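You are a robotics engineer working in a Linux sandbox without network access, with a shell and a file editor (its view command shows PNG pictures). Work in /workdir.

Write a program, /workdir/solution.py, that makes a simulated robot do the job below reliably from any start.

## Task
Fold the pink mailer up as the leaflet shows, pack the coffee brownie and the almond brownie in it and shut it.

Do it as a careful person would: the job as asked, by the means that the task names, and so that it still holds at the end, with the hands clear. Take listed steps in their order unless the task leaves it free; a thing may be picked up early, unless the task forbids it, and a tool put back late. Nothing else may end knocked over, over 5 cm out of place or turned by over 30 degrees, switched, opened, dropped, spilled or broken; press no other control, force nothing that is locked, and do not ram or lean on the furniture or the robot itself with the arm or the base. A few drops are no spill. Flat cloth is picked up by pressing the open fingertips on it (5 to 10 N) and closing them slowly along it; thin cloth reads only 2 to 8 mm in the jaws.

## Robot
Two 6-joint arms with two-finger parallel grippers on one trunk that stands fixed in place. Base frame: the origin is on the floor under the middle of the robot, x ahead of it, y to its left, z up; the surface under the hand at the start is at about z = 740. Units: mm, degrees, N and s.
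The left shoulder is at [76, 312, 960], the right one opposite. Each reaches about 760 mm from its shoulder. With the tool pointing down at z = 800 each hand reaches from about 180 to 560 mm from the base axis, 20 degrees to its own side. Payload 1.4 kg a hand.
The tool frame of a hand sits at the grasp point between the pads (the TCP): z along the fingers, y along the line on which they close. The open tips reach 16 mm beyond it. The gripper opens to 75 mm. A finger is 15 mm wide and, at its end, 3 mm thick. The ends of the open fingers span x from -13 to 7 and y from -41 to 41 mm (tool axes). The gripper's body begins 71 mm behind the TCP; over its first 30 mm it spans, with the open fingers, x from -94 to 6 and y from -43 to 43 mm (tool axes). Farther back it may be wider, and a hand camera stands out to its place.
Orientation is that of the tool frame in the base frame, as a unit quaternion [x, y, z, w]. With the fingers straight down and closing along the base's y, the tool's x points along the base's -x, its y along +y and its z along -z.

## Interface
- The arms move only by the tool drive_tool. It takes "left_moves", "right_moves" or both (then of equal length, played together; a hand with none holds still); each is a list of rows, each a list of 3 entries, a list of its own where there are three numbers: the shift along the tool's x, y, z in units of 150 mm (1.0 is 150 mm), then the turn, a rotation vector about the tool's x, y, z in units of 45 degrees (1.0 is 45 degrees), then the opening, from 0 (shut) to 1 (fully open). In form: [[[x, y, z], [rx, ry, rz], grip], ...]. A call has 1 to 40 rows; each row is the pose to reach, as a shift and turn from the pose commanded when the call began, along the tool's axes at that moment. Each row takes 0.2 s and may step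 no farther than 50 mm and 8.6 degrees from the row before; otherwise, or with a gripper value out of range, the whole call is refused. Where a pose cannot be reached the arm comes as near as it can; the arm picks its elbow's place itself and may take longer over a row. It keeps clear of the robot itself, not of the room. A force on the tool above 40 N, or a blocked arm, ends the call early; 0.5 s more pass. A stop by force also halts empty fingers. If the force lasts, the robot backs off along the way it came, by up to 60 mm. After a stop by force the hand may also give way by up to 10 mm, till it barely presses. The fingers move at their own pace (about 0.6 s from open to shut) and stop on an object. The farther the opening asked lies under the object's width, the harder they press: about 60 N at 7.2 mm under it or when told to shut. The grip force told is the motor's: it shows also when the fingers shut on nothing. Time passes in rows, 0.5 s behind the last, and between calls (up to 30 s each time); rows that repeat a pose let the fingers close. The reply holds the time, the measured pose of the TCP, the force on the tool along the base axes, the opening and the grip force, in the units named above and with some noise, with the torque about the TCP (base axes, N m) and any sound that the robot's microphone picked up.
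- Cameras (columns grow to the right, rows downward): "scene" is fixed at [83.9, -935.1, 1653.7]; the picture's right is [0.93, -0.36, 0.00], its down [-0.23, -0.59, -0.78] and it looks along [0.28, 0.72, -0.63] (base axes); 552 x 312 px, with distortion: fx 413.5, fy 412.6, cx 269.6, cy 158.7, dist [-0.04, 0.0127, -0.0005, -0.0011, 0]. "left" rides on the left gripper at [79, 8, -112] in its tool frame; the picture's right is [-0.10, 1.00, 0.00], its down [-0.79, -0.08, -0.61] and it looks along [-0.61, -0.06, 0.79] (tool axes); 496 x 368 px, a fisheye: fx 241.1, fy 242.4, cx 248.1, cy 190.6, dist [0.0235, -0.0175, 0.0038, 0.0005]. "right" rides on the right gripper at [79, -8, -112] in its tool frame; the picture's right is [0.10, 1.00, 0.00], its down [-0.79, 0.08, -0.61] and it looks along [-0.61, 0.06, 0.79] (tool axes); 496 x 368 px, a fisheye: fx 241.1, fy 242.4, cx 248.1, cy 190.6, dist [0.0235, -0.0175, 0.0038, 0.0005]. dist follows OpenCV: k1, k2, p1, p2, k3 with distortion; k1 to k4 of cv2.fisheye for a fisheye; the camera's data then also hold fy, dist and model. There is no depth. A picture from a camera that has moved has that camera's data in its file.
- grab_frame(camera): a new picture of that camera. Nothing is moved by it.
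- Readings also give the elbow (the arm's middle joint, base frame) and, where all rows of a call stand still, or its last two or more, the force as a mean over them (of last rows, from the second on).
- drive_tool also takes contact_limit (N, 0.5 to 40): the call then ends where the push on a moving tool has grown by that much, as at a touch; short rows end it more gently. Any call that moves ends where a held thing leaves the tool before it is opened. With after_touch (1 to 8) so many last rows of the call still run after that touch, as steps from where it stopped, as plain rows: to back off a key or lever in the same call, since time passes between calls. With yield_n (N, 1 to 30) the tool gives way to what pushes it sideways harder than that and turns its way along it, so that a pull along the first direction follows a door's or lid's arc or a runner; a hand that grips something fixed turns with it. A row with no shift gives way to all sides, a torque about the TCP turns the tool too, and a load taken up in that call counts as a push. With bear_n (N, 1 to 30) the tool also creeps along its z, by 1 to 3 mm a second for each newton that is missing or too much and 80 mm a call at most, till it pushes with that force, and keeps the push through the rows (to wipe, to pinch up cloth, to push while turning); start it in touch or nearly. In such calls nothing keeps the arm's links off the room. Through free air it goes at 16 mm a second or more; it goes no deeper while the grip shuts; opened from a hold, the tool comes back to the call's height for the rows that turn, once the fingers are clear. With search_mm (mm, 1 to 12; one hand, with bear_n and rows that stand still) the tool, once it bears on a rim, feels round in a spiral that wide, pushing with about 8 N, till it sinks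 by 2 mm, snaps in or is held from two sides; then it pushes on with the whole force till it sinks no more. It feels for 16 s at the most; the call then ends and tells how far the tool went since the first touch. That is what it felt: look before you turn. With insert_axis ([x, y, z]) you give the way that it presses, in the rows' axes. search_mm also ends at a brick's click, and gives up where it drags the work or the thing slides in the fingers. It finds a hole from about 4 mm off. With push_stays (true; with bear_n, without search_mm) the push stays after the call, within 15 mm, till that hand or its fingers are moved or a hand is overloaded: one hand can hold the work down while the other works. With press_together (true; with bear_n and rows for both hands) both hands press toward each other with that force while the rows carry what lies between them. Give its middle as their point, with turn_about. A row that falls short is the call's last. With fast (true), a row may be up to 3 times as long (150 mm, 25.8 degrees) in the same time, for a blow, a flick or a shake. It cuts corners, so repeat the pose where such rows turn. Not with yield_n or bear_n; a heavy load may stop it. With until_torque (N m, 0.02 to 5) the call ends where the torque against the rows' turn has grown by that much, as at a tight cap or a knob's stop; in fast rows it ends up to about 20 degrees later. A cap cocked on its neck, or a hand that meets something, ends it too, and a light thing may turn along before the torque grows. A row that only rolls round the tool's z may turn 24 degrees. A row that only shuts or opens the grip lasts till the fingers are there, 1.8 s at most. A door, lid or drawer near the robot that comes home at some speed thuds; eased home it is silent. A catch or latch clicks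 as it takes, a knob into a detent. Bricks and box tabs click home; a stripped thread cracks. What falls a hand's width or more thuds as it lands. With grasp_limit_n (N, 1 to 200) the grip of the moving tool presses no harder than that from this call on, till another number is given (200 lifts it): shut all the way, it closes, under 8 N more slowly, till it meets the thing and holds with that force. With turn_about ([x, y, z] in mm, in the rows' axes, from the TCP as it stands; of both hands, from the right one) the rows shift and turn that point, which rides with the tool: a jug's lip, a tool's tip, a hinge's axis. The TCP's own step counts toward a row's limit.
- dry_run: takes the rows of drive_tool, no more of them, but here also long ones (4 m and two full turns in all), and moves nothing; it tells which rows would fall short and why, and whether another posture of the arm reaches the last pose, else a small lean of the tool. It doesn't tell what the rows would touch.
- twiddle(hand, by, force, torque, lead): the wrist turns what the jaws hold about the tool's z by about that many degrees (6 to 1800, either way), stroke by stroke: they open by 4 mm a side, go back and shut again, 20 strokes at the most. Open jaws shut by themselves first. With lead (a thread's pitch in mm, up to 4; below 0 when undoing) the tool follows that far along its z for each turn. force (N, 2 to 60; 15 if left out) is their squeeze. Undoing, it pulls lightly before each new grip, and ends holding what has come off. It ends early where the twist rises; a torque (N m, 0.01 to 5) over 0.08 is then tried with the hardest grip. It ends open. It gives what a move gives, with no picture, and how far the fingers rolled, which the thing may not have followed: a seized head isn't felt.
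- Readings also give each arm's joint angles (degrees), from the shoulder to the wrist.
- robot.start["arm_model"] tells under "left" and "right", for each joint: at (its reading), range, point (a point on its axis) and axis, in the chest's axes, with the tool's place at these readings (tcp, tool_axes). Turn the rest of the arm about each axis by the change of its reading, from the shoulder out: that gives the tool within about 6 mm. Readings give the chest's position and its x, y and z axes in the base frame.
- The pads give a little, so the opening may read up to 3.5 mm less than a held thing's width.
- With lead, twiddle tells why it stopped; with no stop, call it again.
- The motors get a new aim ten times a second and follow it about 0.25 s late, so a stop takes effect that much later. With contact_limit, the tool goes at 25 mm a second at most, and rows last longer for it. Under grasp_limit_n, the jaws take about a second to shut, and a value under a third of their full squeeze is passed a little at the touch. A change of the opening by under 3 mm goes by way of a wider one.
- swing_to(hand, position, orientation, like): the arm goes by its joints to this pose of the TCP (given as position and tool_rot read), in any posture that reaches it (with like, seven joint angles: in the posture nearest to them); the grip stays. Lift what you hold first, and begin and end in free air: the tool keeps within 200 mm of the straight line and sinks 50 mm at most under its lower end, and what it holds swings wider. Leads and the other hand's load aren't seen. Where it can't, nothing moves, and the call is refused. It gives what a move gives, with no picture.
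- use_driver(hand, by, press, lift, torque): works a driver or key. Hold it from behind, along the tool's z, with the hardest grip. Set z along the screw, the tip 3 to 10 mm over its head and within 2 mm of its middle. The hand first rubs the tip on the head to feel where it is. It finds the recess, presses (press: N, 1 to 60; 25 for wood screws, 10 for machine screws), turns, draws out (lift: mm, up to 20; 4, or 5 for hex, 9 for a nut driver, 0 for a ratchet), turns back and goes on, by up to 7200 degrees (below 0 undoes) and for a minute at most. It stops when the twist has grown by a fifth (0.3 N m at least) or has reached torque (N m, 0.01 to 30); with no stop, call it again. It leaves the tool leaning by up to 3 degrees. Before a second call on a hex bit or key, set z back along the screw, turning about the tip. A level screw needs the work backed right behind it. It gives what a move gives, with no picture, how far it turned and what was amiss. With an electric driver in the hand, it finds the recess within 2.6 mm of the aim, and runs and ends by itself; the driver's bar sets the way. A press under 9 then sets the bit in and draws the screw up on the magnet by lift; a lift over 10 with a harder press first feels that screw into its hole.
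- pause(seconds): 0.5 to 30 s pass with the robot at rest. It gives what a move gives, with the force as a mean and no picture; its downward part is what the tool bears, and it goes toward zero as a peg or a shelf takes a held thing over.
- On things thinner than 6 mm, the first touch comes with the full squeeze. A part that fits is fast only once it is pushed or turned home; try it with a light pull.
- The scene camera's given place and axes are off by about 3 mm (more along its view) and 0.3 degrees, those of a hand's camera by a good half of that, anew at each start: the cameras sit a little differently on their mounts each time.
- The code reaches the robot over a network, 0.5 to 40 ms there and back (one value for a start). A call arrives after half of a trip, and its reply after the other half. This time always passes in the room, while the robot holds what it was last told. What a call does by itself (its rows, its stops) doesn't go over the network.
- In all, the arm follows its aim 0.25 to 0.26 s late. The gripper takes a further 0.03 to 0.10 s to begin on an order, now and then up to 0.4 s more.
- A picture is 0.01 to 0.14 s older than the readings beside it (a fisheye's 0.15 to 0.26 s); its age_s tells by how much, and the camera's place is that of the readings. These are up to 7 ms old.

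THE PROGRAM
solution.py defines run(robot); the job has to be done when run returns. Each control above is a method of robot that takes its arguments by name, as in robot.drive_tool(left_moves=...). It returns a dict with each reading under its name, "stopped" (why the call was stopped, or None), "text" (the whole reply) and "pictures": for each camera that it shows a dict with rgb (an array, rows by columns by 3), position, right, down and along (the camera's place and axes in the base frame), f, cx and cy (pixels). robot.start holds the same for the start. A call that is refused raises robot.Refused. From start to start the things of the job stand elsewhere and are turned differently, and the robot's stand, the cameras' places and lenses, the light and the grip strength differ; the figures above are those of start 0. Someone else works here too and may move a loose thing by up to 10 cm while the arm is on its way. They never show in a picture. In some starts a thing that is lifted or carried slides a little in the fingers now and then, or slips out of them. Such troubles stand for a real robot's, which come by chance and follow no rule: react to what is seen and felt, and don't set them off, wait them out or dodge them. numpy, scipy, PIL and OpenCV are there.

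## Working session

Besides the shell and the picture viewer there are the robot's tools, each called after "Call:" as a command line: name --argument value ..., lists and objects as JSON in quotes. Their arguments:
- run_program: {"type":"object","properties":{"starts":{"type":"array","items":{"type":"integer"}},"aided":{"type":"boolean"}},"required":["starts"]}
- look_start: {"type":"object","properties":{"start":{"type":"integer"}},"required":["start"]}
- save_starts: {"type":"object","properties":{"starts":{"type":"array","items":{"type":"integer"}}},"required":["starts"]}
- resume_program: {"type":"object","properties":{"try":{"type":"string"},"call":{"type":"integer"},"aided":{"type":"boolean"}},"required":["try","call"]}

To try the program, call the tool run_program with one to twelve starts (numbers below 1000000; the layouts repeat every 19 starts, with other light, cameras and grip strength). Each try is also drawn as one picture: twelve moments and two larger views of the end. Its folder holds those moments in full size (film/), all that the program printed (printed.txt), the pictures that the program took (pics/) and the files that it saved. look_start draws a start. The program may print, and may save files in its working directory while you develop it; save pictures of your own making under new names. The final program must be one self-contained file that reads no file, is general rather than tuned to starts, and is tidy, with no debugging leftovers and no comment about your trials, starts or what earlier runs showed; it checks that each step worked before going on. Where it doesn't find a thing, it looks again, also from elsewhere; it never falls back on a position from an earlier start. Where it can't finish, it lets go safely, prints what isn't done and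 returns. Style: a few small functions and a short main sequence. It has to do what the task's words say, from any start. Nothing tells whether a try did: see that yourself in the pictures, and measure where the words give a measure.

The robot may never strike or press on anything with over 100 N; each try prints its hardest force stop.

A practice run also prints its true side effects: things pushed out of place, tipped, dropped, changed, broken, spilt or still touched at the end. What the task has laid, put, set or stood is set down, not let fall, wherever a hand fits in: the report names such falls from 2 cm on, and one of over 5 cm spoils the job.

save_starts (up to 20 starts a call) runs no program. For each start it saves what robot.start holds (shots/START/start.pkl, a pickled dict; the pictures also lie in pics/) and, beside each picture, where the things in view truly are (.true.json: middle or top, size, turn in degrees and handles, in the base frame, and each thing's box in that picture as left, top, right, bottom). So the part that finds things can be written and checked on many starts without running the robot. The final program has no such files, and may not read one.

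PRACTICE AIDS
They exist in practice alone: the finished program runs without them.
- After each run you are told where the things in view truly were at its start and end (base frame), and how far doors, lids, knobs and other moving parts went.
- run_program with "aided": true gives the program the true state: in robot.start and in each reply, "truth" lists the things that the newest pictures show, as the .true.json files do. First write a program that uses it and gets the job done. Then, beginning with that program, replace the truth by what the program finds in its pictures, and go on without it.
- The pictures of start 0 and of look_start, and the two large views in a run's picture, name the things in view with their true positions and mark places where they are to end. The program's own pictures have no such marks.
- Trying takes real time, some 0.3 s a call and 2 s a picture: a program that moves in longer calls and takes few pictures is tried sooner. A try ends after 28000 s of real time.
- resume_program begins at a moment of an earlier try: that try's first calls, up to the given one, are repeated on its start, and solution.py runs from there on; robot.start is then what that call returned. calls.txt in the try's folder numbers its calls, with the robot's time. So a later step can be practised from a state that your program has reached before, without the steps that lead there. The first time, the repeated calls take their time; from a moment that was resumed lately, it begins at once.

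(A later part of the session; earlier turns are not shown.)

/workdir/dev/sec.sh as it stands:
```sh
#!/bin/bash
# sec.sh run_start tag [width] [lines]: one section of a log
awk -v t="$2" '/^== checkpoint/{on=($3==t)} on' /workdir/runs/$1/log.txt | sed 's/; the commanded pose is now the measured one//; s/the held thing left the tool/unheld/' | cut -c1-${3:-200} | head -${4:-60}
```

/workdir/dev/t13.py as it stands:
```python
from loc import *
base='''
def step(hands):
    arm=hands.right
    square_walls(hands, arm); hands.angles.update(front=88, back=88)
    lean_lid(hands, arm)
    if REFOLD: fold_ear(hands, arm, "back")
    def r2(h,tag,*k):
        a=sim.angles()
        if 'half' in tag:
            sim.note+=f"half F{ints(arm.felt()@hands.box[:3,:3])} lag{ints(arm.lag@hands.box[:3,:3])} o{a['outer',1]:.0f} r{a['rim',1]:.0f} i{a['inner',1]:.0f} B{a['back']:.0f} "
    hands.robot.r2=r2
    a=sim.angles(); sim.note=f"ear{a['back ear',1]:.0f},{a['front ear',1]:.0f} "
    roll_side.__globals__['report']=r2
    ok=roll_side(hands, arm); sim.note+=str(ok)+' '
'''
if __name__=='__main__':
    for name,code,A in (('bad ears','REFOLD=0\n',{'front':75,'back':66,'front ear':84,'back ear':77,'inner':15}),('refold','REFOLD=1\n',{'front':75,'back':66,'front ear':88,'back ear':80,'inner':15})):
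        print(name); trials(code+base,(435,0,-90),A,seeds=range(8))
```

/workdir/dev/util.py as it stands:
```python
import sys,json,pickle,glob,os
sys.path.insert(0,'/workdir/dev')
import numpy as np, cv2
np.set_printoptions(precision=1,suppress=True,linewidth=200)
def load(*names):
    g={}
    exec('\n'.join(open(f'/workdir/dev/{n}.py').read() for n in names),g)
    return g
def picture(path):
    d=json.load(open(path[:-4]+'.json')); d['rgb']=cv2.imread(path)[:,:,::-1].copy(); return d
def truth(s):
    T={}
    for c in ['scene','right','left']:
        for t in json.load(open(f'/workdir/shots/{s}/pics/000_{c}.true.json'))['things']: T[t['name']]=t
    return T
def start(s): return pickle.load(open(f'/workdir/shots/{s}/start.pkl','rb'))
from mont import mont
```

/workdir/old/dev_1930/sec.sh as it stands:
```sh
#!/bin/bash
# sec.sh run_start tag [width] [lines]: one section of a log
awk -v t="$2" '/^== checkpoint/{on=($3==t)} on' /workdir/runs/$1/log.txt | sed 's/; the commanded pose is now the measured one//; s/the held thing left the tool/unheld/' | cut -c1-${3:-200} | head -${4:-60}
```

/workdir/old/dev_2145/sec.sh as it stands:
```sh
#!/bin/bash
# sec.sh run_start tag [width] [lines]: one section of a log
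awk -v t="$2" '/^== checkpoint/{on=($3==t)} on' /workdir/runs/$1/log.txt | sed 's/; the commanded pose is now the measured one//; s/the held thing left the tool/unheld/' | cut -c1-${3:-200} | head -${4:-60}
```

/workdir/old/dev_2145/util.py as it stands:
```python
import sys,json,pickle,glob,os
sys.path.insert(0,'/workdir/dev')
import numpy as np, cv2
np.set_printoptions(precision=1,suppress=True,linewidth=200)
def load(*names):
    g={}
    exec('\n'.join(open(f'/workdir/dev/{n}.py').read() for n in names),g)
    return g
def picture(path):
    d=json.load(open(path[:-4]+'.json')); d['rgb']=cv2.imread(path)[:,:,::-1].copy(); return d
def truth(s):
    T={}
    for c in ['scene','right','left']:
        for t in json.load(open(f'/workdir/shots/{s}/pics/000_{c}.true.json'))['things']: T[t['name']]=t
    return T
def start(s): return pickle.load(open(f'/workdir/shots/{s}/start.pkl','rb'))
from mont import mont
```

```bash
cd /workdir/dev; ls; cat loc.py | head -120; cat t14.py
```

```text
a_balls.py
a_err.py
a_fric.py
a_grip.py
a_ident.py
a_outl.py
a_views.py
all.py
balls.py
bot0.py
cam.py
chain.py
draw.py
dry.py
e1.py
e10.py
e11.py
e12.py
e13.py
e14.py
e15.py
e16.py
e17.py
e18.py
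e19.py
e2.py
e20.py
e21.py
e22.py
e23.py
e24.py
e25.py
e26.py
e3.py
e4.py
e5.py
e6.py
e7.py
e8.py
e9.py
e_ident.py
e_views.py
ed1.py
ed2.py
ed3.py
ed4.py
ed5.py
ed6.py
ed7.py
ed8.py
f.sh
fits.py
g.sh
geo.py
harness.py
kin.py
last.sh
loc.py
log.sh
mk.py
mkset.py
mont.py
old_p6.txt
old_p7.txt
old_seat.txt
outl0.py
p1_math.py
p2_arm.py
p3_cam.py
p4_model.py
p5_see.py
p6_moves.py
p6z_look.py
p7_fold.py
p8_pack.py
p9_lid.py
p9z_main.py
pics.py
rect0.py
sec.sh
sim.py
spheres.py
steps.py
sub.py
t1.py
t10.py
t11.py
t12.py
t13.py
t14.py
t15.py
t16.py
t17.py
t18.py
t19.py
t2.py
t20.py
t21.py
t3.py
t4.py
t5.py
t6.py
t7.py
t8.py
t9.py
t_arm.py
util.py
"""helpers to run solution pieces on my own model"""
import sys,glob,time; sys.path.insert(0,'/workdir/dev')
from sim import *
def program():
    G={}; exec(compile(''.join(open(f).read() for f in sorted(glob.glob('/workdir/dev/p[0-9]*_*.py')))+open('/workdir/dev/spheres.py').read()+open('/workdir/dev/harness.py').read(),'prog','exec'),G); G['STEP']=False; return G
def setup(sim,G=None,quiet=False,park=True):
    G=G or program(); G['log']=(lambda *a:None) if quiet else print; hands=G['begin'](sim); hands.box=pose(np.r_[sim.box()[:2,3],741.5],turn(Z*heading(sim.box()[:3,0])))
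    def report(hands,tag,cam=None):
        sim.snap(tag)
        if quiet: return
        hands.robot.note(dict(truth=sim.truth())); B=inv(hands.box)
        print(f'{tag}:',short(sim.angles()),*[f'| {a.name[0]} off{(B[:3,:3]@(apply(a.place,a.point)-apply(a.aim,a.point))).round().astype(int)} g{a.gap:.0f}' for a in hands.both if a.place[2,3]<860 and a.push[2]>-17],'||',' '.join(w for w in sim.said().split() if not(w[1]=='_' and '>floor' in w)))
    G['report']=report; G['checkpoint']=lambda *a: None
    if park: hands.place(*[G['Path'](a).jaws(0).swing(G['spot']([330,380,170])) for a in hands.both],within=9)
    return G,hands
import multiprocessing as mp
def short(A,least=3):
    return ' '.join(f'{tag(n).replace("_ear","E").replace("front","F").replace("back","B")}={A[n]:.0f}' for n in HINGES if abs(A[n])>least)
def limits(G,hands,sim):
    """watches commanded rows for joint limits, the trunk and the other arm"""
    worst=sim.worst=dict(limit=99,told=999,trunk=999); row=G['Arm'].row
    def watched(a,q,*r):
        T=row(a,q,*r); a.told=a.inverse(T); a.k=getattr(a,'k',0)+1
        worst['limit']=min(worst['limit'],(q-LOW).min(),(HIGH-q).min(),q[2]-21)
        if a.k%3==0:
            A=a.balls(a.told,a.grip*75)[7:]; worst['trunk']=min(worst['trunk'],(np.linalg.norm(np.maximum(0,abs(A[:,:3]-[10,0,820])-[150,445,35]),axis=1)-A[:,3]).min())
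        a.trail=getattr(a,'trail',[])+[(a.told,a.grip)]
        return T
    G['Arm'].row=watched; play=G['Hands'].play
    def played(h,*p,**o):
        for a in h.both: a.trail=[(getattr(a,'told',a.q),a.grip)]
        r=play(h,*p,**o); n=max(len(a.trail) for a in h.both)
        for i in list(range(1,n,2))+[n-1]: worst['told']=min(worst['told'],G['clearance'](*[a.balls(a.trail[min(i,len(a.trail)-1)][0],a.trail[min(i,len(a.trail)-1)][1]*75) for a in h.both]))
        pass
        return r
    G['Hands'].play=played
MU=[0.7,0.45]
def world(seed,box,angles,noise=1.0,code='',quiet=True):
    r=np.random.default_rng(seed+1000); k=noise if seed else 0
    A={n:(lambda a:a+(r.normal(0,1.5)*k if 5<abs(a)<88 else 0))(angles.get(n,angles.get(n[0],0))) for n in HINGES}
    sim=Sim(np.array(box)+k*r.normal(0,[5,5,1.5]),A,seed,k,mu=MU[0]+0.15*k*r.uniform(-1,1),mucard=MU[1]+0.25*MU[1]*k*r.uniform(-1,1),stiff=1+0.1*k*r.uniform(-1,1))
    G=program(); exec(code,G); G,hands=setup(sim,G,quiet); limits(G,hands,sim)
    def locate(h,guess=None):
        h.box=pose(np.r_[sim.box()[:2,3]+k*r.normal(0,1.2,2),741.5],turn(Z*(heading(sim.box()[:3,0])+k*r.normal(0,.4))))
        h.angles={n:a+k*r.normal(0,1.5) for n,a in sim.angles().items()}
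    G['locate']=locate; locate(hands); sim.touch={}; sim.t0=sim.d.time; sim.b0=sim.box(); G['sim']=sim
    return sim,G,hands
def summary(sim,hide=()):
    T={}
    for(a,b),F in sim.touch.items():
        if a[1]=='_' and F>1: k=a.rstrip('+-0123')+'>'+b; T[k]=max(T.get(k,0),F)
    D=inv(sim.b0)@sim.box()
    return f"{short(sim.angles())} | moved {D[0,3]:.0f},{D[1,3]:.0f},{heading(D[:3,0]):.0f} {'LOCK'*sum(sim.locked.values())} {'STOP'*getattr(sim,'stops',0)} t{sim.d.time-sim.t0:.0f} "+' '.join(f'{k}{v:.0f}' for k,v in sim.worst.items() if v<dict(limit=1,told=25,trunk=35)[k])+' | '+' '.join(f'{k}:{F:.0f}' for k,F in T.items() if k not in hide)
def _one(a):
    seed,box,angles,noise,code,hide=a; sim,G,hands=world(seed,box,angles,noise,code)
    try: G['step'](hands)
    except G['NotDone'] as e: return f'{seed}: NOTDONE {e} '+summary(sim,hide)
    return f'{seed}: '+getattr(sim,'note','')+summary(sim,hide)
def trials(code,box,angles,seeds=range(6),noise=1.0,hide=()):
    with mp.Pool(2) as p:
        for line in p.imap(_one,[(s,box,angles,noise,code,hide) for s in seeds]): print(line[:260])
def show(code,box,angles,seed=0,noise=1.0,**view):
    sim,G,hands=world(seed,box,angles,noise,code,quiet=False); G['STEP']=True
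    try: G['step'](hands)
    except G['NotDone'] as e: print('NOTDONE',e)
    print(summary(sim)); sim.sheet(**view); return sim
def trace(sim,every=2,least=0.3,skip=()):
    """prints contacts as they change"""
    run=sim.run; st=dict(n=0,last=None)
    def traced(seconds,*a,**k):
        r=run(seconds,*a,**k); st['n']+=1; C={k:v for k,v in sim.contacts()[0].items() if v[0]>least and not any(k[0].startswith(x) for x in skip)}; keys=frozenset((a.rstrip('0123'),b) for a,b in C)
        if keys!=st['last'] or(keys and st['n']%every==0): print(f'  t{sim.d.time-sim.t0:.1f}',short(sim.angles()),'|',' '.join(f"{a}>{b}:{F:.1f}@{p[0]:.0f},{p[1]:.0f},{p[2]:.0f}" for(a,b),(F,p) in C.items()))
        st['last']=keys; return r
    sim.run=traced
from loc import *
import t13
left=t13.base.replace('arm=hands.right','arm=hands.left').replace('square_walls(hands, arm);','take_side(hands, hands.right, 13); locate(hands);').replace("',1]","',-1]")
R={(n,1):90 for n in('outer','rim','inner','front ear','back ear')}
if __name__=='__main__':
    print('bad ears'); trials('REFOLD=0\n'+t13.base,(435,0,-90),{'front':75,'back':66,'front ear':84,'back ear':77,'inner':15},seeds=range(6))
    print('left'); trials('REFOLD=1\n'+left,(440,0,-91),{'front':86,'back':86,'front ear':85,'back ear':78,'inner':15,**R},seeds=range(6))
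```

```bash
cd /workdir/dev; cat sim.py
```

```text
"""My own small physics model of the arms and the card, from measured values. Offers the robot's calls."""
import os,sys,pickle,copy
os.environ['MUJOCO_GL']='disable'
sys.path.insert(0,'/workdir/dev')
import mujoco
from util import *
K=load('p1_math','p2_arm','p3_cam','p4_model'); globals().update({k:K[k] for k in 'Arm pose inv apply turn turn_of PANELS folded X Y Z Rotation SHOULDER UPPER FORE CRANK WRIST WRIST_IN_TOOL FRICTION LOW HIGH sin cos unit heading nudge'.split()})
KP=np.array([80,80,80,10,10,10.]); KD=np.array([5,5,5,1.5,1.5,1.5])
NAME={'floor':'pink mailer','front':'front wall','back':'back wall','lid':'lid','tuck':'tuck flap'}
for s,w in((1,'right'),(-1,'left')):
    for k,n in{'front ear':'front ear','back ear':'back ear','wing':'lid wing','outer':'outer wall','rim':'wall top','inner':'inner wall'}.items(): NAME[k,s]=w+' '+n
def tag(n): return n if isinstance(n,str) else ('R' if n[1]>0 else 'L')+n[0].replace(' ','_')
CREASE=dict(front=4.5,back=4.5,lid=4.1,tuck=3.9,wing=2.65,outer=2.9,rim=2.9,inner=1.5); CREASE['front ear']=CREASE['back ear']=1.44
HINGES=[n for n in PANELS if n!='floor']
def f(v,k=1e-3): return ' '.join(f'{x*k:.6g}' for x in np.ravel(v))
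def quat(R): return f(np.roll(Rotation.from_matrix(R).as_quat(),1),1)
def xml(mu,mucard):
    meshes=[]
    def mesh(name,V): meshes.append(f'<mesh name="{name}" vertex="{f(V)}"/>'); return f'type="mesh" mesh="{name}"'
    def panel(n,origin):
        parent,point,axis,outline=PANELS[n]; o=np.array(outline,float); p=np.r_[point,0] if parent else np.zeros(3)
        if n[0]=='inner': o=o[abs(o[:,0])<231]; o[:,0]=np.clip(o[:,0],-229.3,229.3)
        if 'ear' in n[0]: o[:,1]=np.sign(o[:,1])*np.maximum(abs(o[:,1]),65.3)
        lo,hi=o.min(0),o.max(0)
        if n in('floor','front','back','lid') or n[0] in('outer','rim'): g=f'type="box" pos="{f(np.r_[(lo+hi)/2,0]-p)}" size="{f(np.r_[(hi-lo)/2,1.5])}"'
        else: g=mesh(tag(n),[np.r_[q,z]-p for q in o for z in(-1.5,1.5)])
        more=''
        def block(name,a,b,extra=''): a,b=np.array(a,float),np.array(b,float); return f'<geom name="{name}" class="card" type="box" pos="{f(np.r_[(a+b)/2,0]-p)}" size="{f(np.r_[abs(b-a)/2,1.5])}" {extra}/>'
        if n=='floor':
            g=f'type="box" size="{f([90,61.5,1.5])}"'
            more=''.join(block(f'floor{k}{i}',(k*u0,v0),(k*u1,v1)) for k in(1,-1) for i,(u0,u1,v0,v1) in enumerate([(95.2,98.3,-61.5,61.5),(90,95.2,-61.5,-46),(90,95.2,-20,20),(90,95.2,46,61.5)]))
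        if n[0]=='inner': more=''.join(block(f'{tag(n)}tab{k}',(n[1]*222,k*22),(n[1]*232.2,k*43)) for k in(1,-1))
        j=f'<joint name="{tag(n)}" axis="{f(axis,1)}" stiffness="{0.72*CREASE[n if isinstance(n,str) else n[0]]*180/np.pi/1000}" frictionloss="{0.72*CREASE[n if isinstance(n,str) else n[0]]*9/1000}" solreffriction="0.004 1" solimpfriction="0.999 0.9999 0.001" damping="0.004" armature="2e-5" range="-178 178" limited="true"/>' if parent else '<joint type="free" name="floor"/>'
        return f'<body name="{tag(n)}" pos="{f(p-origin)}">{j}<geom name="{tag(n)}" class="card" {g}/>'+more+''.join(panel(c,p) for c in PANELS if PANELS[c][0]==n)+'</body>'
    def ring(z,s):
        lo=np.interp(-z,[-16,0,20,38,71],[-8,-18,-35,-53,-90]); t=np.interp(-z,[-16,0,20,40,60,71],[3,5,11.5,21,32,32])
        return [(x,s*y,z) for x in(4,lo) for y in(0,t)]
    def arm(a,s):
        J=lambda i,ax: f'<joint name="{a}{i}" axis="{ax}" damping="{KD[i]}" armature="{0.04 if i<3 else 0.005}" frictionloss="{np.radians(FRICTION[i])*KP[i]}" solreffriction="0.004 1" solimpfriction="0.999 0.9999 0.001"/>'
        fingers=''.join(f'<body name="{a}f{k}" gravcomp="1"><joint name="{a}f{k}" type="slide" axis="0 {k} 0" armature="0.6" damping="120" range="0 0.0375" limited="true"/>'+''.join(f'<geom name="{a}_finger{"+" if k>0 else "-"}{i}" class="hand" mass="0.02" {mesh(f"{a}f{k}{i}",ring(z0,k)+ring(z1,k))}/>' for i,(z0,z1) in enumerate([(16,0),(0,-20),(-20,-38),(-38,-71)]))+'</body>' for k in(1,-1))
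        Rt=np.diag([-1.,1,-1]); e=FORE*np.array([-sin(CRANK),0,cos(CRANK)])
        return f'''<body name="{a}0" pos="{f([60,-300*s,960])}" gravcomp="1">{J(0,f"0 0 {s}")}<geom class="ghost" size="0.03" mass="0.5"/>
<body pos="{f([SHOULDER,0,0])}" gravcomp="1">{J(1,"0 1 0")}<geom name="{a}_upper" class="hand" type="capsule" size="0.034" fromto="0 0 0.02 0 0 {UPPER/1000}" mass="1.2"/>
<body pos="{f([0,0,UPPER])}" gravcomp="1">{J(2,"0 1 0")}<geom name="{a}_fore" class="hand" type="capsule" size="0.03" fromto="-0.06 0 0 {f(e)}" mass="1"/>
<body pos="{f(e)}" gravcomp="1">{J(3,"0 1 0")}<geom name="{a}_wrist" class="hand" type="capsule" size="0.034" fromto="{f([0,0,WRIST])} {f([-70,0,WRIST])}" mass="0.4"/>
<body pos="{f([0,0,WRIST])}" quat="{quat(turn(Y*180)@turn(X*90*s))}" gravcomp="1">{J(4,f"{-s} 0 0")}<geom class="ghost" size="0.03" mass="0.3"/>
<body gravcomp="1">{J(5,f"0 0 {-s}")}<geom class="ghost" size="0.03" mass="0.1"/>
<body name="{a}tool" pos="{f(-Rt@WRIST_IN_TOOL)}" quat="{quat(Rt)}" gravcomp="1">
<geom name="{a}_body" class="hand" type="box" pos="-0.044 0 -0.086" size="0.05 0.043 0.015" mass="0.3"/>
<geom name="{a}_motor" class="hand" type="cylinder" pos="-0.044 0 -0.135" size="0.031 0.035" mass="0.3"/>
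<geom name="{a}_cam" class="hand" type="box" pos="0.08 0 -0.118" size="0.016 0.018 0.016" mass="0.03"/>
<geom name="{a}_bracket" class="hand" type="box" pos="0.03 0 -0.121" size="0.04 0.01 0.006" mass="0.01"/>{fingers}</body></body></body></body></body></body></body>'''
    world=panel('floor',np.zeros(3))+arm('l',-1)+arm('r',1)+''.join(f'<body name="b{i}" pos="0.4 {y} 0.75"><joint type="free" name="b{i}"/><geom name="brownie{i}" class="card" type="box" size="0.0525 0.02 0.01" mass="0.08" friction="0.5"/></body>' for i,y in enumerate((.6,-.6)))
    act=''.join(f'<position joint="{a}{i}" kp="{KP[i]}"/>' for a in'lr' for i in range(6))+''.join(f'<position joint="{a}f1" kp="33000" forcerange="-120 120" forcelimited="true"/>' for a in'lr')
    eq=''.join(f'<joint joint1="{a}f1" joint2="{a}f-1" solref="0.004 1" solimp="0.99 0.999 0.001"/>' for a in'lr')
    ex=''
    return f'''<mujoco><compiler angle="degree"/><option timestep="0.002" integrator="implicitfast" cone="elliptic" impratio="5" iterations="40" tolerance="1e-7" noslip_iterations="2"/>
<default><geom solref="0.004 1" solimp="0.99 0.999 0.0005"/>
<default class="card"><geom density="165" friction="{mucard}" contype="1" conaffinity="15"/></default>
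<default class="hand"><geom friction="{mu}" contype="2" conaffinity="9"/></default><default class="ghost"><geom contype="0" conaffinity="0" group="3"/></default></default>
<asset>{"".join(meshes)}</asset><worldbody><geom name="table" type="plane" size="2 2 1" pos="0 0 0.74" friction="0.35" contype="8" conaffinity="3"/>
<geom name="trunk" type="box" pos="0.01 0 0.82" size="0.15 0.445 0.035" contype="8" conaffinity="3"/>{world}</worldbody><contact>{ex}</contact><equality>{eq}</equality><actuator>{act}</actuator></mujoco>'''.replace('name="l_','contype="4" conaffinity="11" name="l_')
BASE=start(17)
class Sim:
    class Refused(Exception): pass
    def __init__(s,box=(410,0,-90),angles={},seed=0,noise=0.0,mu=0.7,mucard=0.4,stiff=1.0):
        s.args=dict(seed=seed,noise=noise,mu=mu,mucard=mucard,stiff=stiff); s.m=m=mujoco.MjModel.from_xml_string(xml(mu,mucard)); s.d=d=mujoco.MjData(m); r=np.random.default_rng(seed)
        adr=lambda n: m.joint(n).qposadr[0]
        s.h=np.array([adr(tag(n)) for n in HINGES]); s.j={a:np.array([adr(f'{a[0]}{i}') for i in range(6)]) for a in('left','right')}; s.g={a:adr(a[0]+'f1') for a in s.j}
        for n in HINGES: m.joint(tag(n)).stiffness[0]*=stiff
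        s.off={a:r.normal(0,0.13*noise,6) for a in s.j}
        for a in s.j:
            for i in range(6): m.joint(f'{a[0]}{i}').frictionloss[0]*=1+0.2*noise*r.uniform(-1,1)
        st=dict(BASE); st['chest position']=[0,0,960]; st['chest axes']=np.eye(3).tolist()
        s.kin={a:Arm(st,a) for a in s.j}; s.target={a:s.kin[a].angles.copy() for a in s.j}; s.command={a:s.kin[a].reading for a in s.j}; s.grip={a:1. for a in s.j}; s.jaw={a:1. for a in s.j}; s.limit={a:60 for a in s.j}
        for a in s.j: d.qpos[s.j[a]]=np.radians(s.target[a]+s.off[a]); d.qpos[s.g[a]]=d.qpos[adr(a[0]+'f-1')]=0.0375
        s.locked={1:False,-1:False}; s.set(box,angles); s.film=[]; s.touch={}; s.start=dict(st); s.run(0.3); s.start.update(s.reply()); s.start['truth']=s.truth()
    def set(s,box=None,angles=None):
        if box is not None: s.d.qpos[:7]=[box[0]/1e3,box[1]/1e3,.7415,cos(box[2]/2),0,0,sin(box[2]/2)]
        if angles is not None:
            a=np.array([angles.get(n,angles.get(n[0],0)) for n in HINGES],float); s.d.qpos[s.h]=np.radians(a); s.m.qpos_spring[s.h]=np.radians(np.maximum(0,a-8.5+8*np.cos(np.radians(a))*[n=='back' for n in HINGES])*(a>5))
            for n in('front','back'):
                if angles.get(n,0)>48: s.m.qpos_spring[s.h[HINGES.index(n)]]=np.radians(65+2*(n=='back'))
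            for k in(1,-1):
                if all(angles.get((n,k),angles.get(n,0))>75 for n in('outer','rim','inner')): s.lock(k)
        s.d.qvel[:]=0; mujoco.mj_forward(s.m,s.d)
    def lock(s,k):
        s.locked[k]=True
        for n in('outer','rim','inner'): j=s.m.joint(tag((n,k))); j.stiffness[0]=5; s.m.qpos_spring[j.qposadr[0]]=np.radians(dict(outer=90,rim=80,inner=100)[n]); j.damping[0]=0.03
    def angles(s): return dict(zip(HINGES,np.degrees(s.d.qpos[s.h])))
    def box(s): return pose(s.d.qpos[:3]*1e3,s.d.xmat[s.m.body('floor').id].reshape(3,3))
    def save(s): return pickle.dumps(dict(args=s.args,qpos=s.d.qpos,spring=s.m.qpos_spring,time=s.d.time,**{k:getattr(s,k) for k in'target command grip jaw limit locked'.split()}))
    @staticmethod
    def load(b,**args):
        c=pickle.loads(b); s=Sim(**{**c.pop('args'),**args}); s.d.qpos[:]=c.pop('qpos'); s.m.qpos_spring[:]=c.pop('spring'); s.d.time=c.pop('time'); s.d.qvel[:]=0; vars(s).update(c)
        for k in(1,-1):
            if s.locked[k]: s.lock(k)
        mujoco.mj_forward(s.m,s.d); s.start.update(s.reply()); return s
    def contacts(s):
        out={}; F=np.zeros(6); total={'l':np.zeros(3),'r':np.zeros(3)}; B=inv(s.box())
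        for i,c in enumerate(s.d.contact):
            a,b=s.m.geom(c.geom1).name,s.m.geom(c.geom2).name; mujoco.mj_contactForce(s.m,s.d,i,F); w=c.frame.reshape(3,3).T@F[:3]
            for n,k in((a,-1),(b,1)):
                if n[1]=='_': total[n[0]]+=k*w
            a,b=[('floor' if x.startswith('floor') else x) for x in(a,b)]
            if F[0]>0.01 and('table' not in(a,b) or '_' in(a[1],b[1])):
                key=tuple(sorted((a,b),key=lambda n:(n[1]!='_',n))); e=out.setdefault(key,[0,np.zeros(3)]); e[0]+=F[0]; e[1]+=F[0]*apply(B,c.pos*1e3)
        return {k:(v[0],v[1]/v[0]) for k,v in out.items()},total
    def said(s,least=0.15): return ' '.join(f"{a}>{b}:{F:.1f}@{p[0]:.0f},{p[1]:.0f},{p[2]:.0f}" for(a,b),(F,p) in s.contacts()[0].items() if F>least)
    def run(s,seconds,goal=None,watch=None):
        n=int(round(seconds/0.02)); first=dict(s.target); m,d=s.m,s.d; free=np.array([not(h[0] in('outer','rim','inner') and s.locked[h[1]]) for h in HINGES])
        for i in range(1,n+1):
            for k,a in enumerate(s.j):
                if goal and a in goal: s.target[a]=first[a]+(goal[a]-first[a])*i/n
                d.ctrl[6*k:6*k+6]=np.radians(s.target[a]+s.off[a]); s.jaw[a]+=np.clip(s.grip[a]-s.jaw[a],-.033,.033); d.ctrl[12+k]=s.jaw[a]*0.0375-(0.002 if s.jaw[a]<=0 else 0); m.actuator_forcerange[12+k]=[-2*s.limit[a],120]
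            mujoco.mj_step(m,d,10)
            t=np.degrees(d.qpos[s.h]); r=np.degrees(m.qpos_spring[s.h]); r2=np.maximum(r,np.where(t>27,.575*(t-27),t-27)); r2=np.minimum(r2,np.where(t>-27,t+27,.575*(t+27))); m.qpos_spring[s.h[free]]=np.radians(r2[free])
            if i%5==0:
                A=s.angles()
                for k in(1,-1):
                    if not s.locked[k] and A['outer',k]>60:
                        p=apply(folded(('inner',k),A),[k*230.4,0,0])
                        if abs(p[0]*k-91.7)<2.2 and A['rim',k]>78: s.lock(k); free=np.array([not(h[0] in('outer','rim','inner') and s.locked[h[1]]) for h in HINGES]); s.sound='click'
                C,total=s.contacts()
                for key,(F,p) in C.items(): s.touch[key]=max(s.touch.get(key,0),F)
                if watch and max(np.linalg.norm(total[a[0]]) for a in watch)>40: return 'stopped: the force on the tool passed its limit at 40 N'
    def reply(s,stopped=None):
        r=dict(t=round(s.d.time,1),stopped=stopped,text='heard: click, click' if getattr(s,'sound',None) else ''); s.sound=None; total=s.contacts()[1]
        for k,a in enumerate(s.j):
            T=s.kin[a].forward(np.degrees(s.d.qpos[s.j[a]])-s.off[a]); r[a+'_position']=T[:3,3].tolist(); r[a+'_tool_rot']=Rotation.from_matrix(T[:3,:3]).as_quat().tolist()
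            r[a+'_finger_gap']=s.d.qpos[s.g[a]]*2e3; r[a+'_contact_force']=total[a[0]].tolist(); r[a+'_grasp_force']=max(0,-s.d.actuator_force[12+k]/2)
        return r
    def drive_tool(s,left_moves=None,right_moves=None,grasp_limit_n=None,**o):
        moves={a:v for a,v in(('left',left_moves),('right',right_moves)) if v}; first=dict(s.command); stopped=None; far=False
        for a in moves:
            if grasp_limit_n: s.limit[a]=min(60,grasp_limit_n)
        for i in range(len(next(iter(moves.values())))):
            goal={}
            for a in moves:
                p,w,s.grip[a]=moves[a][i]; s.command[a]=first[a]@pose(np.array(p)*150,turn(np.array(w)*45)); goal[a]=np.clip(s.kin[a].inverse(s.command[a]),LOW-3,HIGH+3)
            stopped=s.run(0.2,goal,moves)
            if s.every and i%s.every==0: s.snap()
            if stopped:
                for a in s.j: s.target[a]=np.degrees(s.d.qpos[s.j[a]])-s.off[a]; s.command[a]=s.kin[a].forward(s.target[a])
                break
        s.run(0.4); return s.reply(stopped)
    every=0
    def swing_to(s,hand,position,orientation):
        s.command[hand]=pose(position,Rotation.from_quat(orientation).as_matrix()); s.run(0.4,{hand:s.kin[hand].inverse(s.command[hand])}); return s.reply()
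    def pause(s,seconds): s.run(seconds); return s.reply()
    def truth(s):
        B=s.box(); A=s.angles(); out=[dict(name='pink mailer',centre=B[:3,3].round().tolist(),yaw=round(heading(B[:3,0]),1),tilt=round(np.degrees(np.arccos(min(1,B[2,2])))))]
        for n in HINGES:
            T=B@folded(n,A); o=np.array(PANELS[n][3]); out.append(dict(name='pink mailer '+NAME[n],now=A[n],centre=apply(T,np.r_[(o.min(0)+o.max(0))/2,0]).tolist(),pivot=apply(T,np.r_[PANELS[n][1],0]).tolist(),axis=(T[:3,:3]@PANELS[n][2]).tolist()))
        for i,n in enumerate(('coffee brownie','almond brownie')):
            b=s.d.body(f'b{i}'); out.append(dict(name=n,centre=(b.xpos*1e3).tolist(),yaw=heading(b.xmat.reshape(3,3)[:,0]),tilt=np.degrees(np.arccos(min(1,b.xmat[8])))))
        return out
    def grab_frame(s,camera): r=s.reply(); r['truth']=s.truth(); r['pictures']={camera:dict(rgb=np.zeros((2,2,3),np.uint8),f=1,cx=0,cy=0,right=X,down=Y,along=Z,position=[0,0,0])}; return r
    def snap(s,label=''): s.film.append((label,s.d.qpos.copy()))
    def render(s,qpos=None,eye=(500,-420,380),at=(0,0,45),size=(330,250),span=430,frame=None):
        d=mujoco.MjData(s.m); d.qpos[:]=s.d.qpos if qpos is None else qpos; mujoco.mj_kinematics(s.m,d)
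        B=frame if frame is not None else pose(d.qpos[:3]*1e3,turn(Z*heading(d.xmat[s.m.body('floor').id].reshape(3,3)[:,0]))); e,a=apply(B,eye),apply(B,at); z=unit(a-e); x=unit(np.cross(z,Z)); y=np.cross(z,x); w,h=size
        u,v=np.meshgrid(np.arange(w)-w/2,np.arange(h)-h/2); V=z*(np.linalg.norm(a-e)*w/span)+u[...,None]*x+v[...,None]*y; V=(V/np.linalg.norm(V,axis=2,keepdims=True)).reshape(-1,3)
        g=np.zeros(len(V),np.int32); D=np.zeros(len(V)); N=np.zeros(len(V)*3); groups=s.m.geom_group.copy()
        for i in range(s.m.ngeom):
            if s.m.geom(i).name.endswith(('trunk','upper','fore')): s.m.geom_group[i]=3
        mujoco.mj_multiRay(s.m,d,e/1e3,V.ravel(),np.array([1,1,1,0,0,0],np.uint8),1,-1,g,D,N,len(V),10); s.m.geom_group[:]=groups
        def colour(n): return (215,225,230) if n=='table' else (120,190,120) if n[:2]=='l_' else (220,150,100) if n[:2]=='r_' else (90,200,240) if 'ear' in n or 'wing' in n else (80,110,150) if 'brownie' in n else (230,150,230) if 'inner' in n or 'tuck' in n else (170,150,250)
        C=np.array([colour(s.m.geom(i).name+'  ') if s.m.geom(i).name!='table' else (215,225,230) for i in range(s.m.ngeom)]+[(255,255,255)],float)
        im=(C[g]*(0.6+0.4*abs(N.reshape(-1,3)@unit(B[:3,:3]@[.45,-.25,.85])))[:,None]).reshape(h,w,3); g=g.reshape(h,w); im[1:][g[1:]!=g[:-1]]*=.55; im[:,1:][g[:,1:]!=g[:,:-1]]*=.55
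        return im.astype(np.uint8)
    def sheet(s,frames=None,cols=4,out='/workdir/v/m.png',**view):
        ims=[]
        for label,q in frames or s.film: im=s.render(q,**view); cv2.putText(im,label[:40],(3,13),0,0.45,(0,0,0),1); ims.append(im)
        mont(ims,1,cols,out)
```

```bash
cd /workdir; grep -h "out of reach" runs/0[3-5]*/log.txt | cut -c1-330 | sort | uniq -c | sort -rn | head -30; grep -h STOPPED runs/05*/log.txt | sed 's/#[0-9]*//' | cut -c1-200 | sort | uniq -c | sort -rn | head -30
```

```text
      1   #638 t=1257.2 ['left hand out of reach, approached as far as the arm can: row 7 (row 7: joint 4 at its end (1 is at the shoulder); short by 8.0 mm and 1.0 degrees)'] @ fold_wings:3<shut_lid:2<steps:3
      1   #567 t=1122.1 ["left hand out of reach, approached as far as the arm can: row 1 (row 1: the arm can't take that pose from this posture; short by 0.0 mm and 4.0 degrees)"] @ leave_wing:1<tuck_in:8<shut_lid:7
      1   #557 t=1190.2 ['right hand out of reach, approached as far as the arm can: row 14 (row 14: joint 4 at its end (1 is at the shoulder); short by 5.0 mm and 0.0 degrees)'] @ tuck_in:5<shut_lid:7<steps:3
      1   #542 t=1083.0 ['left hand out of reach, approached as far as the arm can: row 13 (row 13: joint 4 at its end (1 is at the shoulder); short by 7.0 mm and 3.0 degrees)'] @ fold_ear:13<raise_side:8<raise_sides:2
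      1   #508 t=1036.6 ["right hand out of reach, approached as far as the arm can: row 1 (row 1: the arm can't take that pose from this posture; short by 0.0 mm and 3.0 degrees)"] @ leave_wing:1<tuck_in:3<shut_lid:7
      1   #506 t=1056.7 ["left hand out of reach, approached as far as the arm can: row 2 (row 2: the arm would meet the robot's body; short by 10.0 mm and 7.0 degrees)", "right hand out of reach, approached as far as the arm can: row 2 (row 2: the arm would meet the robot's body; short by 32.0 mm and 7.0 degrees)"] @ fold_wings:5<shut_
      1   #503 t=1054.0 ["left hand out of reach, approached as far as the arm can: row 1 (row 1: the arm would meet the robot's body; short by 4.0 mm and 2.0 degrees)", "right hand out of reach, approached as far as the arm can: row 1 (row 1: the arm would meet the robot's body; short by 6.0 mm and 1.0 degrees)"] @ fold_wings:3<shut_li
      1   #500 t=1051.8 ["left hand out of reach, approached as far as the arm can: row 1 (row 1: the arm would meet the robot's body; short by 3.0 mm and 2.0 degrees)"] @ fold_wings:3<shut_lid:6<steps:3
      1   #497 t=1049.4 ["right hand out of reach, approached as far as the arm can: row 9 (row 9: the arm would meet the robot's body; short by 14.0 mm and 6.0 degrees)"] @ fold_wings:3<shut_lid:6<steps:3
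      1   #494 t=1045.6 ['left hand out of reach, approached as far as the arm can: row 13 (row 13: the arm would meet the other arm; short by 7.0 mm and 3.0 degrees)'] @ fold_wings:3<shut_lid:6<steps:3
      1   #464 t=968.1 ["left hand out of reach, approached as far as the arm can: row 1 (row 1: the arm can't take that pose from this posture; short by 7.0 mm and 3.0 degrees)"] @ fold_ear:22<raise_side:8<raise_sides:2
      1   #463 t=979.5 ["right hand out of reach, approached as far as the arm can: row 1 (row 1: the arm can't take that pose from this posture; short by 0.0 mm and 3.0 degrees)"] @ leave_wing:1<tuck_in:3<shut_lid:7
      1   #462 t=966.6 ["left hand out of reach, approached as far as the arm can: row 1 (row 1: the arm can't take that pose from this posture; short by 8.0 mm and 3.0 degrees)"] @ fold_ear:17<raise_side:8<raise_sides:2
      1   #460 t=965.1 ['left hand out of reach, approached as far as the arm can: row 13 (row 13: the arm would meet the other arm; short by 3.0 mm and 0.0 degrees)'] @ fold_ear:17<raise_side:8<raise_sides:2
      1   #440 t=927.7 ['left hand out of reach, approached as far as the arm can: row 8 (row 8: joint 4 at its end (1 is at the shoulder); short by 15.0 mm and 1.0 degrees)'] @ withdraw:4<raise_side:13<raise_sides:2
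      1   #432 t=930.1 ["left hand out of reach, approached as far as the arm can: row 20 (row 20: the arm would meet the robot's body; short by 21.0 mm and 5.0 degrees)"] @ square_walls:12<raise_side:6<raise_sides:1
      1   #399 t=749.9 ['left hand out of reach, approached as far as the arm can: row 15 (row 15: joint 4 at its end (1 is at the shoulder); short by 13.0 mm and 6.0 degrees)'] @ fold_ear:15<fold_ears:2<bend:5
      1   #349 t=716.3 ["left hand out of reach, approached as far as the arm can: row 1 (row 1: the arm would meet the robot's body; short by 13.0 mm and 1.0 degrees)"] @ slide:6<bring:15<raise_side:4
      1   #317 t=622.1 ["left hand out of reach, approached as far as the arm can: row 1 (row 1: the arm can't take that pose from this posture; short by 18.0 mm and 2.0 degrees)"] @ fold_ear:13<fold_ears:2<bend:5
      1   #131 t=235.2 ["right hand out of reach, approached as far as the arm can: row 1 (row 1: the arm would meet the robot's body; short by 32.0 mm and 3.0 degrees)"] @ slide:6<bring:15<begin_back:2
      1   #128 t=232.9 ["right hand out of reach, approached as far as the arm can: row 1 (row 1: the arm would meet the robot's body; short by 32.0 mm and 3.0 degrees)"] @ slide:5<bring:15<begin_back:2
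      1   #125 t=230.4 ["right hand out of reach, approached as far as the arm can: row 1 (row 1: the arm would meet the robot's body; short by 35.0 mm and 3.0 degrees)"] @ slide:5<bring:15<begin_back:2
      1   #122 t=228.2 ["right hand out of reach, approached as far as the arm can: row 1 (row 1: the arm would meet the robot's body; short by 13.0 mm and 1.0 degrees)"] @ slide:5<bring:15<begin_back:2
      1   #119 t=225.9 ["right hand out of reach, approached as far as the arm can: row 10 (row 10: the arm would meet the robot's body; short by 19.0 mm and 0.0 degrees)"] @ slide:5<bring:15<begin_back:2
      9    STOPPED stopped in row 13 (left hand): the held thing left the tool; the commanded pose is now the measured one @ roll_side:24<close_side:12<raise_side:6
      6    STOPPED stopped in row 3 (right hand): the held thing left the tool; the commanded pose is now the measured one @ lock_side:2<close_side:16<raise_side:6
      6    STOPPED stopped in row 13 (right hand): the held thing left the tool; the commanded pose is now the measured one @ roll_side:24<close_side:12<raise_side:6
      5    STOPPED stopped in row 5 (right hand): the held thing left the tool; the commanded pose is now the measured one @ press_rim:3<lock_side:12<close_side:16
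      5    STOPPED stopped in row 11 (right hand): the arm was blocked; the commanded pose is now the measured one @ press_rim:3<lock_side:15<close_side:16
      4    STOPPED stopped in row 11 (left hand): the arm was blocked; the commanded pose is now the measured one @ press_rim:3<lock_side:15<close_side:16
      3    STOPPED stopped in row 4 (left hand): the held thing left the tool; the commanded pose is now the measured one @ press_rim:3<lock_side:12<close_side:16
      3    STOPPED stopped in row 2 (left hand): the held thing left the tool; the commanded pose is now the measured one @ lock_side:2<close_side:16<raise_side:6
      3    STOPPED stopped in row 11 (left hand): the arm was blocked; the commanded pose is now the measured one @ press_rim:3<lock_side:13
      2    STOPPED stopped in row 5 (left hand): the held thing left the tool; the commanded pose is now the measured one @ press_rim:3<lock_side:12<close_side:16
      2    STOPPED stopped in row 4 (right hand): the held thing left the tool; the commanded pose is now the measured one @ press_rim:3<lock_side:12<close_side:16
      2    STOPPED stopped in row 3 (left hand): the held thing left the tool; the commanded pose is now the measured one @ lock_side:2<close_side:16<raise_side:6
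      2    STOPPED stopped in row 12 (left hand): the arm was blocked; the commanded pose is now the measured one @ press_rim:3<lock_side:13
      2    STOPPED stopped in row 11 (right hand): the arm was blocked (hand on something outside); the commanded pose is now the @ press_rim:3<lock_side:15<close_side:16
      1    STOPPED stopped in row 9 (right hand): the held thing left the tool; the commanded pose is now the measured one @ slide:5<bring:15<bend:3
      1    STOPPED stopped in row 9 (left hand): the held thing left the tool; the commanded pose is now the measured one @ fold_wings:5<shut_lid:6<steps:3
      1    STOPPED stopped in row 9 (left hand): the held thing left the tool; the commanded pose is now the measured one @ drop:2<loosen_side:3<bend:5
      1    STOPPED stopped in row 7 (right hand): the held thing left the tool; the commanded pose is now the measured one @ set_down:1<clear_away:16<clear_table:2
      1    STOPPED stopped in row 7 (left hand): the held thing left the tool; the commanded pose is now the measured one @ press_rim:3<lock_side:10
      1    STOPPED stopped in row 6 (left hand): the held thing left the tool; the commanded pose is now the measured one @ lock_side:2<close_side:16<raise_side:6
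      1    STOPPED stopped in row 6 (left hand): the arm was blocked; the commanded pose is now the measured one @ lock_side:2
      1    STOPPED stopped in row 6 (left hand): the arm was blocked (hand on something outside); the commanded pose is now the m @ slide:15<bring:15<raise_side:4
      1    STOPPED stopped in row 5 (right hand): the held thing left the tool; the commanded pose is now the measured one @ roll_side:24<close_side:12<raise_side:6
      1    STOPPED stopped in row 5 (right hand): the held thing left the tool; the commanded pose is now the measured one @ press_rim:3<lock_side:10
      1    STOPPED stopped in row 5 (right hand): the force on the tool passed its limit at 40 N (the readings are from after the @ lock_side:2<close_side:16<raise_side:6
      1    STOPPED stopped in row 5 (left hand): the held thing left the tool; the commanded pose is now the measured one @ drop:2<loosen_side:3<bend:5
      1    STOPPED stopped in row 4 (right hand): the held thing left the tool; the commanded pose is now the measured one @ roll_side:9
      1    STOPPED stopped in row 4 (right hand): the force on the tool passed its limit at 42 N (the readings are from after the @ slide:15<bring:15<raise_side:4
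      1    STOPPED stopped in row 4 (right hand): the arm was blocked; the commanded pose is now the measured one @ tuck_in:15<shut_lid:7<steps:3
      1    STOPPED stopped in row 31 (left hand): the force on the tool passed its limit at 40 N (the readings are from after the @ push_back:20<finish_back:1<bend:5
```

```bash
cd /workdir/dev; for s in 4 6 14; do echo "== $s"; ./sec.sh 052_start$s shut_lid 330 22 | grep -v checkpoint; done; ls ../runs/052_start6; sed -n 1,3p ../runs/052_start6/calls.txt | cut -c1-300
```

```text
== 4
#457 fit 0.98 0.1s true(449,-18,-93) err(0.1,-1.0,-0.1) Rfe=90 Rbe=90 Ro=90 Rr=83[90] Ri=96[90] Lfe=90 Lo=90 Lr=88 Li=91
#461 gripped 2.4 2.4: alm=482,-8,752,-93 cof=432,0,752,88 | l tip(-106,68,133) off(2,2,4) F(0,0,-1) g2 | r tip(105,67,131) off(-2,1,0) F(1,0,1) g2
#462 lowered:  | l tip(-85,1,102) off(0,-3,2) F(0,4,-3) g2 | r tip(86,2,102) off(0,-1,3) F(0,2,-2) g2
  #463 t=979.5 ["right hand out of reach, approached as far as the arm can: row 1 (row 1: the arm can't take that pose from this posture; short by 0.0 mm and 3.0 degrees)"] @ leave_wing:1<tuck_in:3<shut_lid:7
#463 left the wing:  | r tip(85,1,103) off(-134,76,-27) F(135,-126,154) g30
#467 on tuck:  | l tip(-75,-2,102) off(10,-5,2) F(-1,7,-3) g2
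#468 left the wing:  | l tip(-221,-62,136) off(-3,13,7) F(0,-2,0) g30
#474 propped:  | l tip(-88,-40,64) off(-2,0,2) F(2,0,-9) g0
#483 tuck folded [0.  1.1 0.1]:  | r tip(14,2,124) off(4,12,8) F(-1,3,-4) g36
#485 unpropped:  | l tip(-171,-32,97) off(-1,9,4) F(1,-1,-1) g0 | r tip(11,0,124) off(1,10,8) F(-1,0,-3) g37
#486 pressed:  | l tip(-171,-36,98) off(-2,5,5) F(1,0,-2) g0 | r tip(10,-38,90) off(1,16,22) F(-2,-2,-15) g70
#487 lid free:  | r tip(7,-48,131) off(-2,6,5) F(0,-1,-2) g70
#493 fit 0.96 0.6s true(425,-27,-90) err(-0.5,-1.7,0.2) Lid=50 Tk=82 Rfe=90 Rbe=90 Rw=88 Ro=90 Rr=83[90] Ri=96[90] Lw=88 Lo=90 Lr=88 Li=91
  #494 t=1045.6 ['left hand out of reach, approached as far as the arm can: row 13 (row 13: the arm would meet the other arm; short by 7.0 mm and 3.0 degrees)'] @ fold_wings:3<shut_lid:6<steps:3
  #497 t=1049.4 ["right hand out of reach, approached as far as the arm can: row 9 (row 9: the arm would meet the robot's body; short by 14.0 mm and 6.0 degrees)"] @ fold_wings:3<shut_lid:6<steps:3
  #500 t=1051.8 ["left hand out of reach, approached as far as the arm can: row 1 (row 1: the arm would meet the robot's body; short by 3.0 mm and 2.0 degrees)"] @ fold_wings:3<shut_lid:6<steps:3
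  #503 t=1054.0 ["left hand out of reach, approached as far as the arm can: row 1 (row 1: the arm would meet the robot's body; short by 4.0 mm and 2.0 degrees)", "right hand out of reach, approached as far as the arm can: row 1 (row 1: the arm would meet the robot's body; short by 6.0 mm and 1.0 degrees)"] @ fold_wings:3<shut_li
  #506 t=1056.7 ["left hand out of reach, approached as far as the arm can: row 2 (row 2: the arm would meet the robot's body; short by 10.0 mm and 7.0 degrees)", "right hand out of reach, approached as far as the arm can: row 2 (row 2: the arm would meet the robot's body; short by 32.0 mm and 7.0 degrees)"] @ fold_wings:5<shut_
#506 gripped 66.0 65.6: Lid=50 Tk=82 Rw=88 Lw=88 box=429,-18,-90,0 alm=460,-16,752,-88 cof=408,-12,752,93 | l tip(-117,-62,53) off(-26,-56,-22) F(8,57,-19) g66 | r tip(133,-51,80) off(21,-26,56) F(-8,68,-50) g66
#509 lowered:  | l tip(-82,1,92) off(4,-4,-9) F(-1,0,1) g0 | r tip(88,-11,76) off(-1,-13,-19) F(0,7,0) g1
#510 left the wing:  | r tip(218,-71,129) off(-1,4,0) F(3,-3,4) g30
== 6
#556 fit 0.98 0.2s true(451,-7,-94) err(-0.5,0.6,0.0) Rfe=90 Rbe=90 Ro=90 Rr=80[90] Ri=100[90] Lfe=90 Lo=90 Lr=82[90] Li=97[90]
#561 gripped 2.4 2.4: cof=420,-10,752,87 | l tip(-104,73,130) off(4,1,1) F(-1,0,0) g2 | r tip(107,72,128) off(-2,0,0) F(0,0,0) g2
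#562 lowered:  | l tip(-86,2,104) off(-1,-1,5) F(1,3,-3) g2 | r tip(86,2,98) off(0,-1,-2) F(0,1,-1) g2
#563 left the wing:  | r tip(224,-66,132) off(4,9,3) F(0,-2,1) g30
#566 on tuck: 
  #567 t=1122.1 ["left hand out of reach, approached as far as the arm can: row 1 (row 1: the arm can't take that pose from this posture; short by 0.0 mm and 4.0 degrees)"] @ leave_wing:1<tuck_in:8<shut_lid:7
#567 left the wing:  | l tip(-87,1,105) off(133,76,-24) F(-95,-97,114) g30
#574 propped:  | l tip(-93,-50,43) off(-8,-12,-22) F(-1,0,-3) g4
  #578 STOPPED stopped in row 4 (right hand): the arm was blocked @ tuck_in:15<shut_lid:7<steps:3
#585 fit 0.80 0.6s true(462,-92,-32) err(17.6,102.5,-75.7) F=84[88] Rfe=90 Rbe=90 Ro=90 Rr=83[90] Ri=96[90] Lfe=90 Lbe=90 Lw=94[70] Lo=90 Lr=80[90] Li=99[90]
   SUPERVISED
== 14
#501 fit 0.96 0.2s true(451,-3,-96) err(-0.4,-1.3,0.5) Rfe=90 Rbe=90 Ro=90 Rr=82[90] Ri=97[90] Lfe=90 Lo=90 Lr=81[90] Li=98[90]
#506 gripped 2.4 2.4: cof=428,14,752,-95 | l tip(-110,74,122) off(-1,-2,-7) F(0,0,2) g2 | r tip(105,76,131) off(-2,1,1) F(0,0,0) g2
#507 lowered:  | l tip(-90,-5,91) off(-4,-7,-7) F(1,7,-2) g2 | r tip(83,1,103) off(-2,-2,4) F(0,3,-2) g2
  #508 t=1036.6 ["right hand out of reach, approached as far as the arm can: row 1 (row 1: the arm can't take that pose from this posture; short by 0.0 mm and 3.0 degrees)"] @ leave_wing:1<tuck_in:3<shut_lid:7
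#508 left the wing:  | l tip(-92,-6,91) off(-6,-8,-7) F(2,8,-3) g2 | r tip(83,-1,104) off(-137,75,-26) F(151,-145,179) g30
#514 on tuck:  | l tip(-87,-7,93) off(-1,-10,-5) F(1,10,-4) g2
#515 left the wing:  | l tip(-222,-71,127) off(-3,4,-2) F(-1,-2,3) g30
#521 propped:  | l tip(-92,-47,62) off(-6,-7,0) F(4,3,-10) g0
#530 tuck folded [ 0.   1.2 -2.3]:  | r tip(13,0,125) off(3,10,8) F(-1,1,-4) g37
#532 unpropped:  | l tip(-174,-37,94) off(-5,4,-1) F(2,0,0) g0
#533 pressed:  | l tip(-174,-41,95) off(-5,0,1) F(3,1,-1) g0 | r tip(14,-45,70) off(5,9,3) F(-1,-1,-8) g70
#534 lid free:  | r tip(8,-46,130) off(-2,8,5) F(0,-1,-1) g70
#540 fit 0.95 0.4s true(422,-9,-98) err(-3.0,-2.6,0.1) Rfe=90 Rbe=90 Rw=88 Ro=90 Rr=81[90] Ri=99[90] Lfe=90 Lbe=90 Lw=89 Lo=90 Lr=80[90] Li=99[90]
calls.txt
ck_begin_back.pkl
ck_calibrate.pkl
ck_clear_table.pkl
ck_end.pkl
ck_pack_both.pkl
ck_raise_back.pkl
ck_raise_front.pkl
ck_raise_sides.pkl
ck_shut_lid.pkl
ck_turn_ears.pkl
film
film.png
fits.pkl
log.txt
pics
printed.txt
shots.pkl
solution.py
1 0.8 s swing_to
2 1.6 s swing_to
3 5.9 s drive_tool
```

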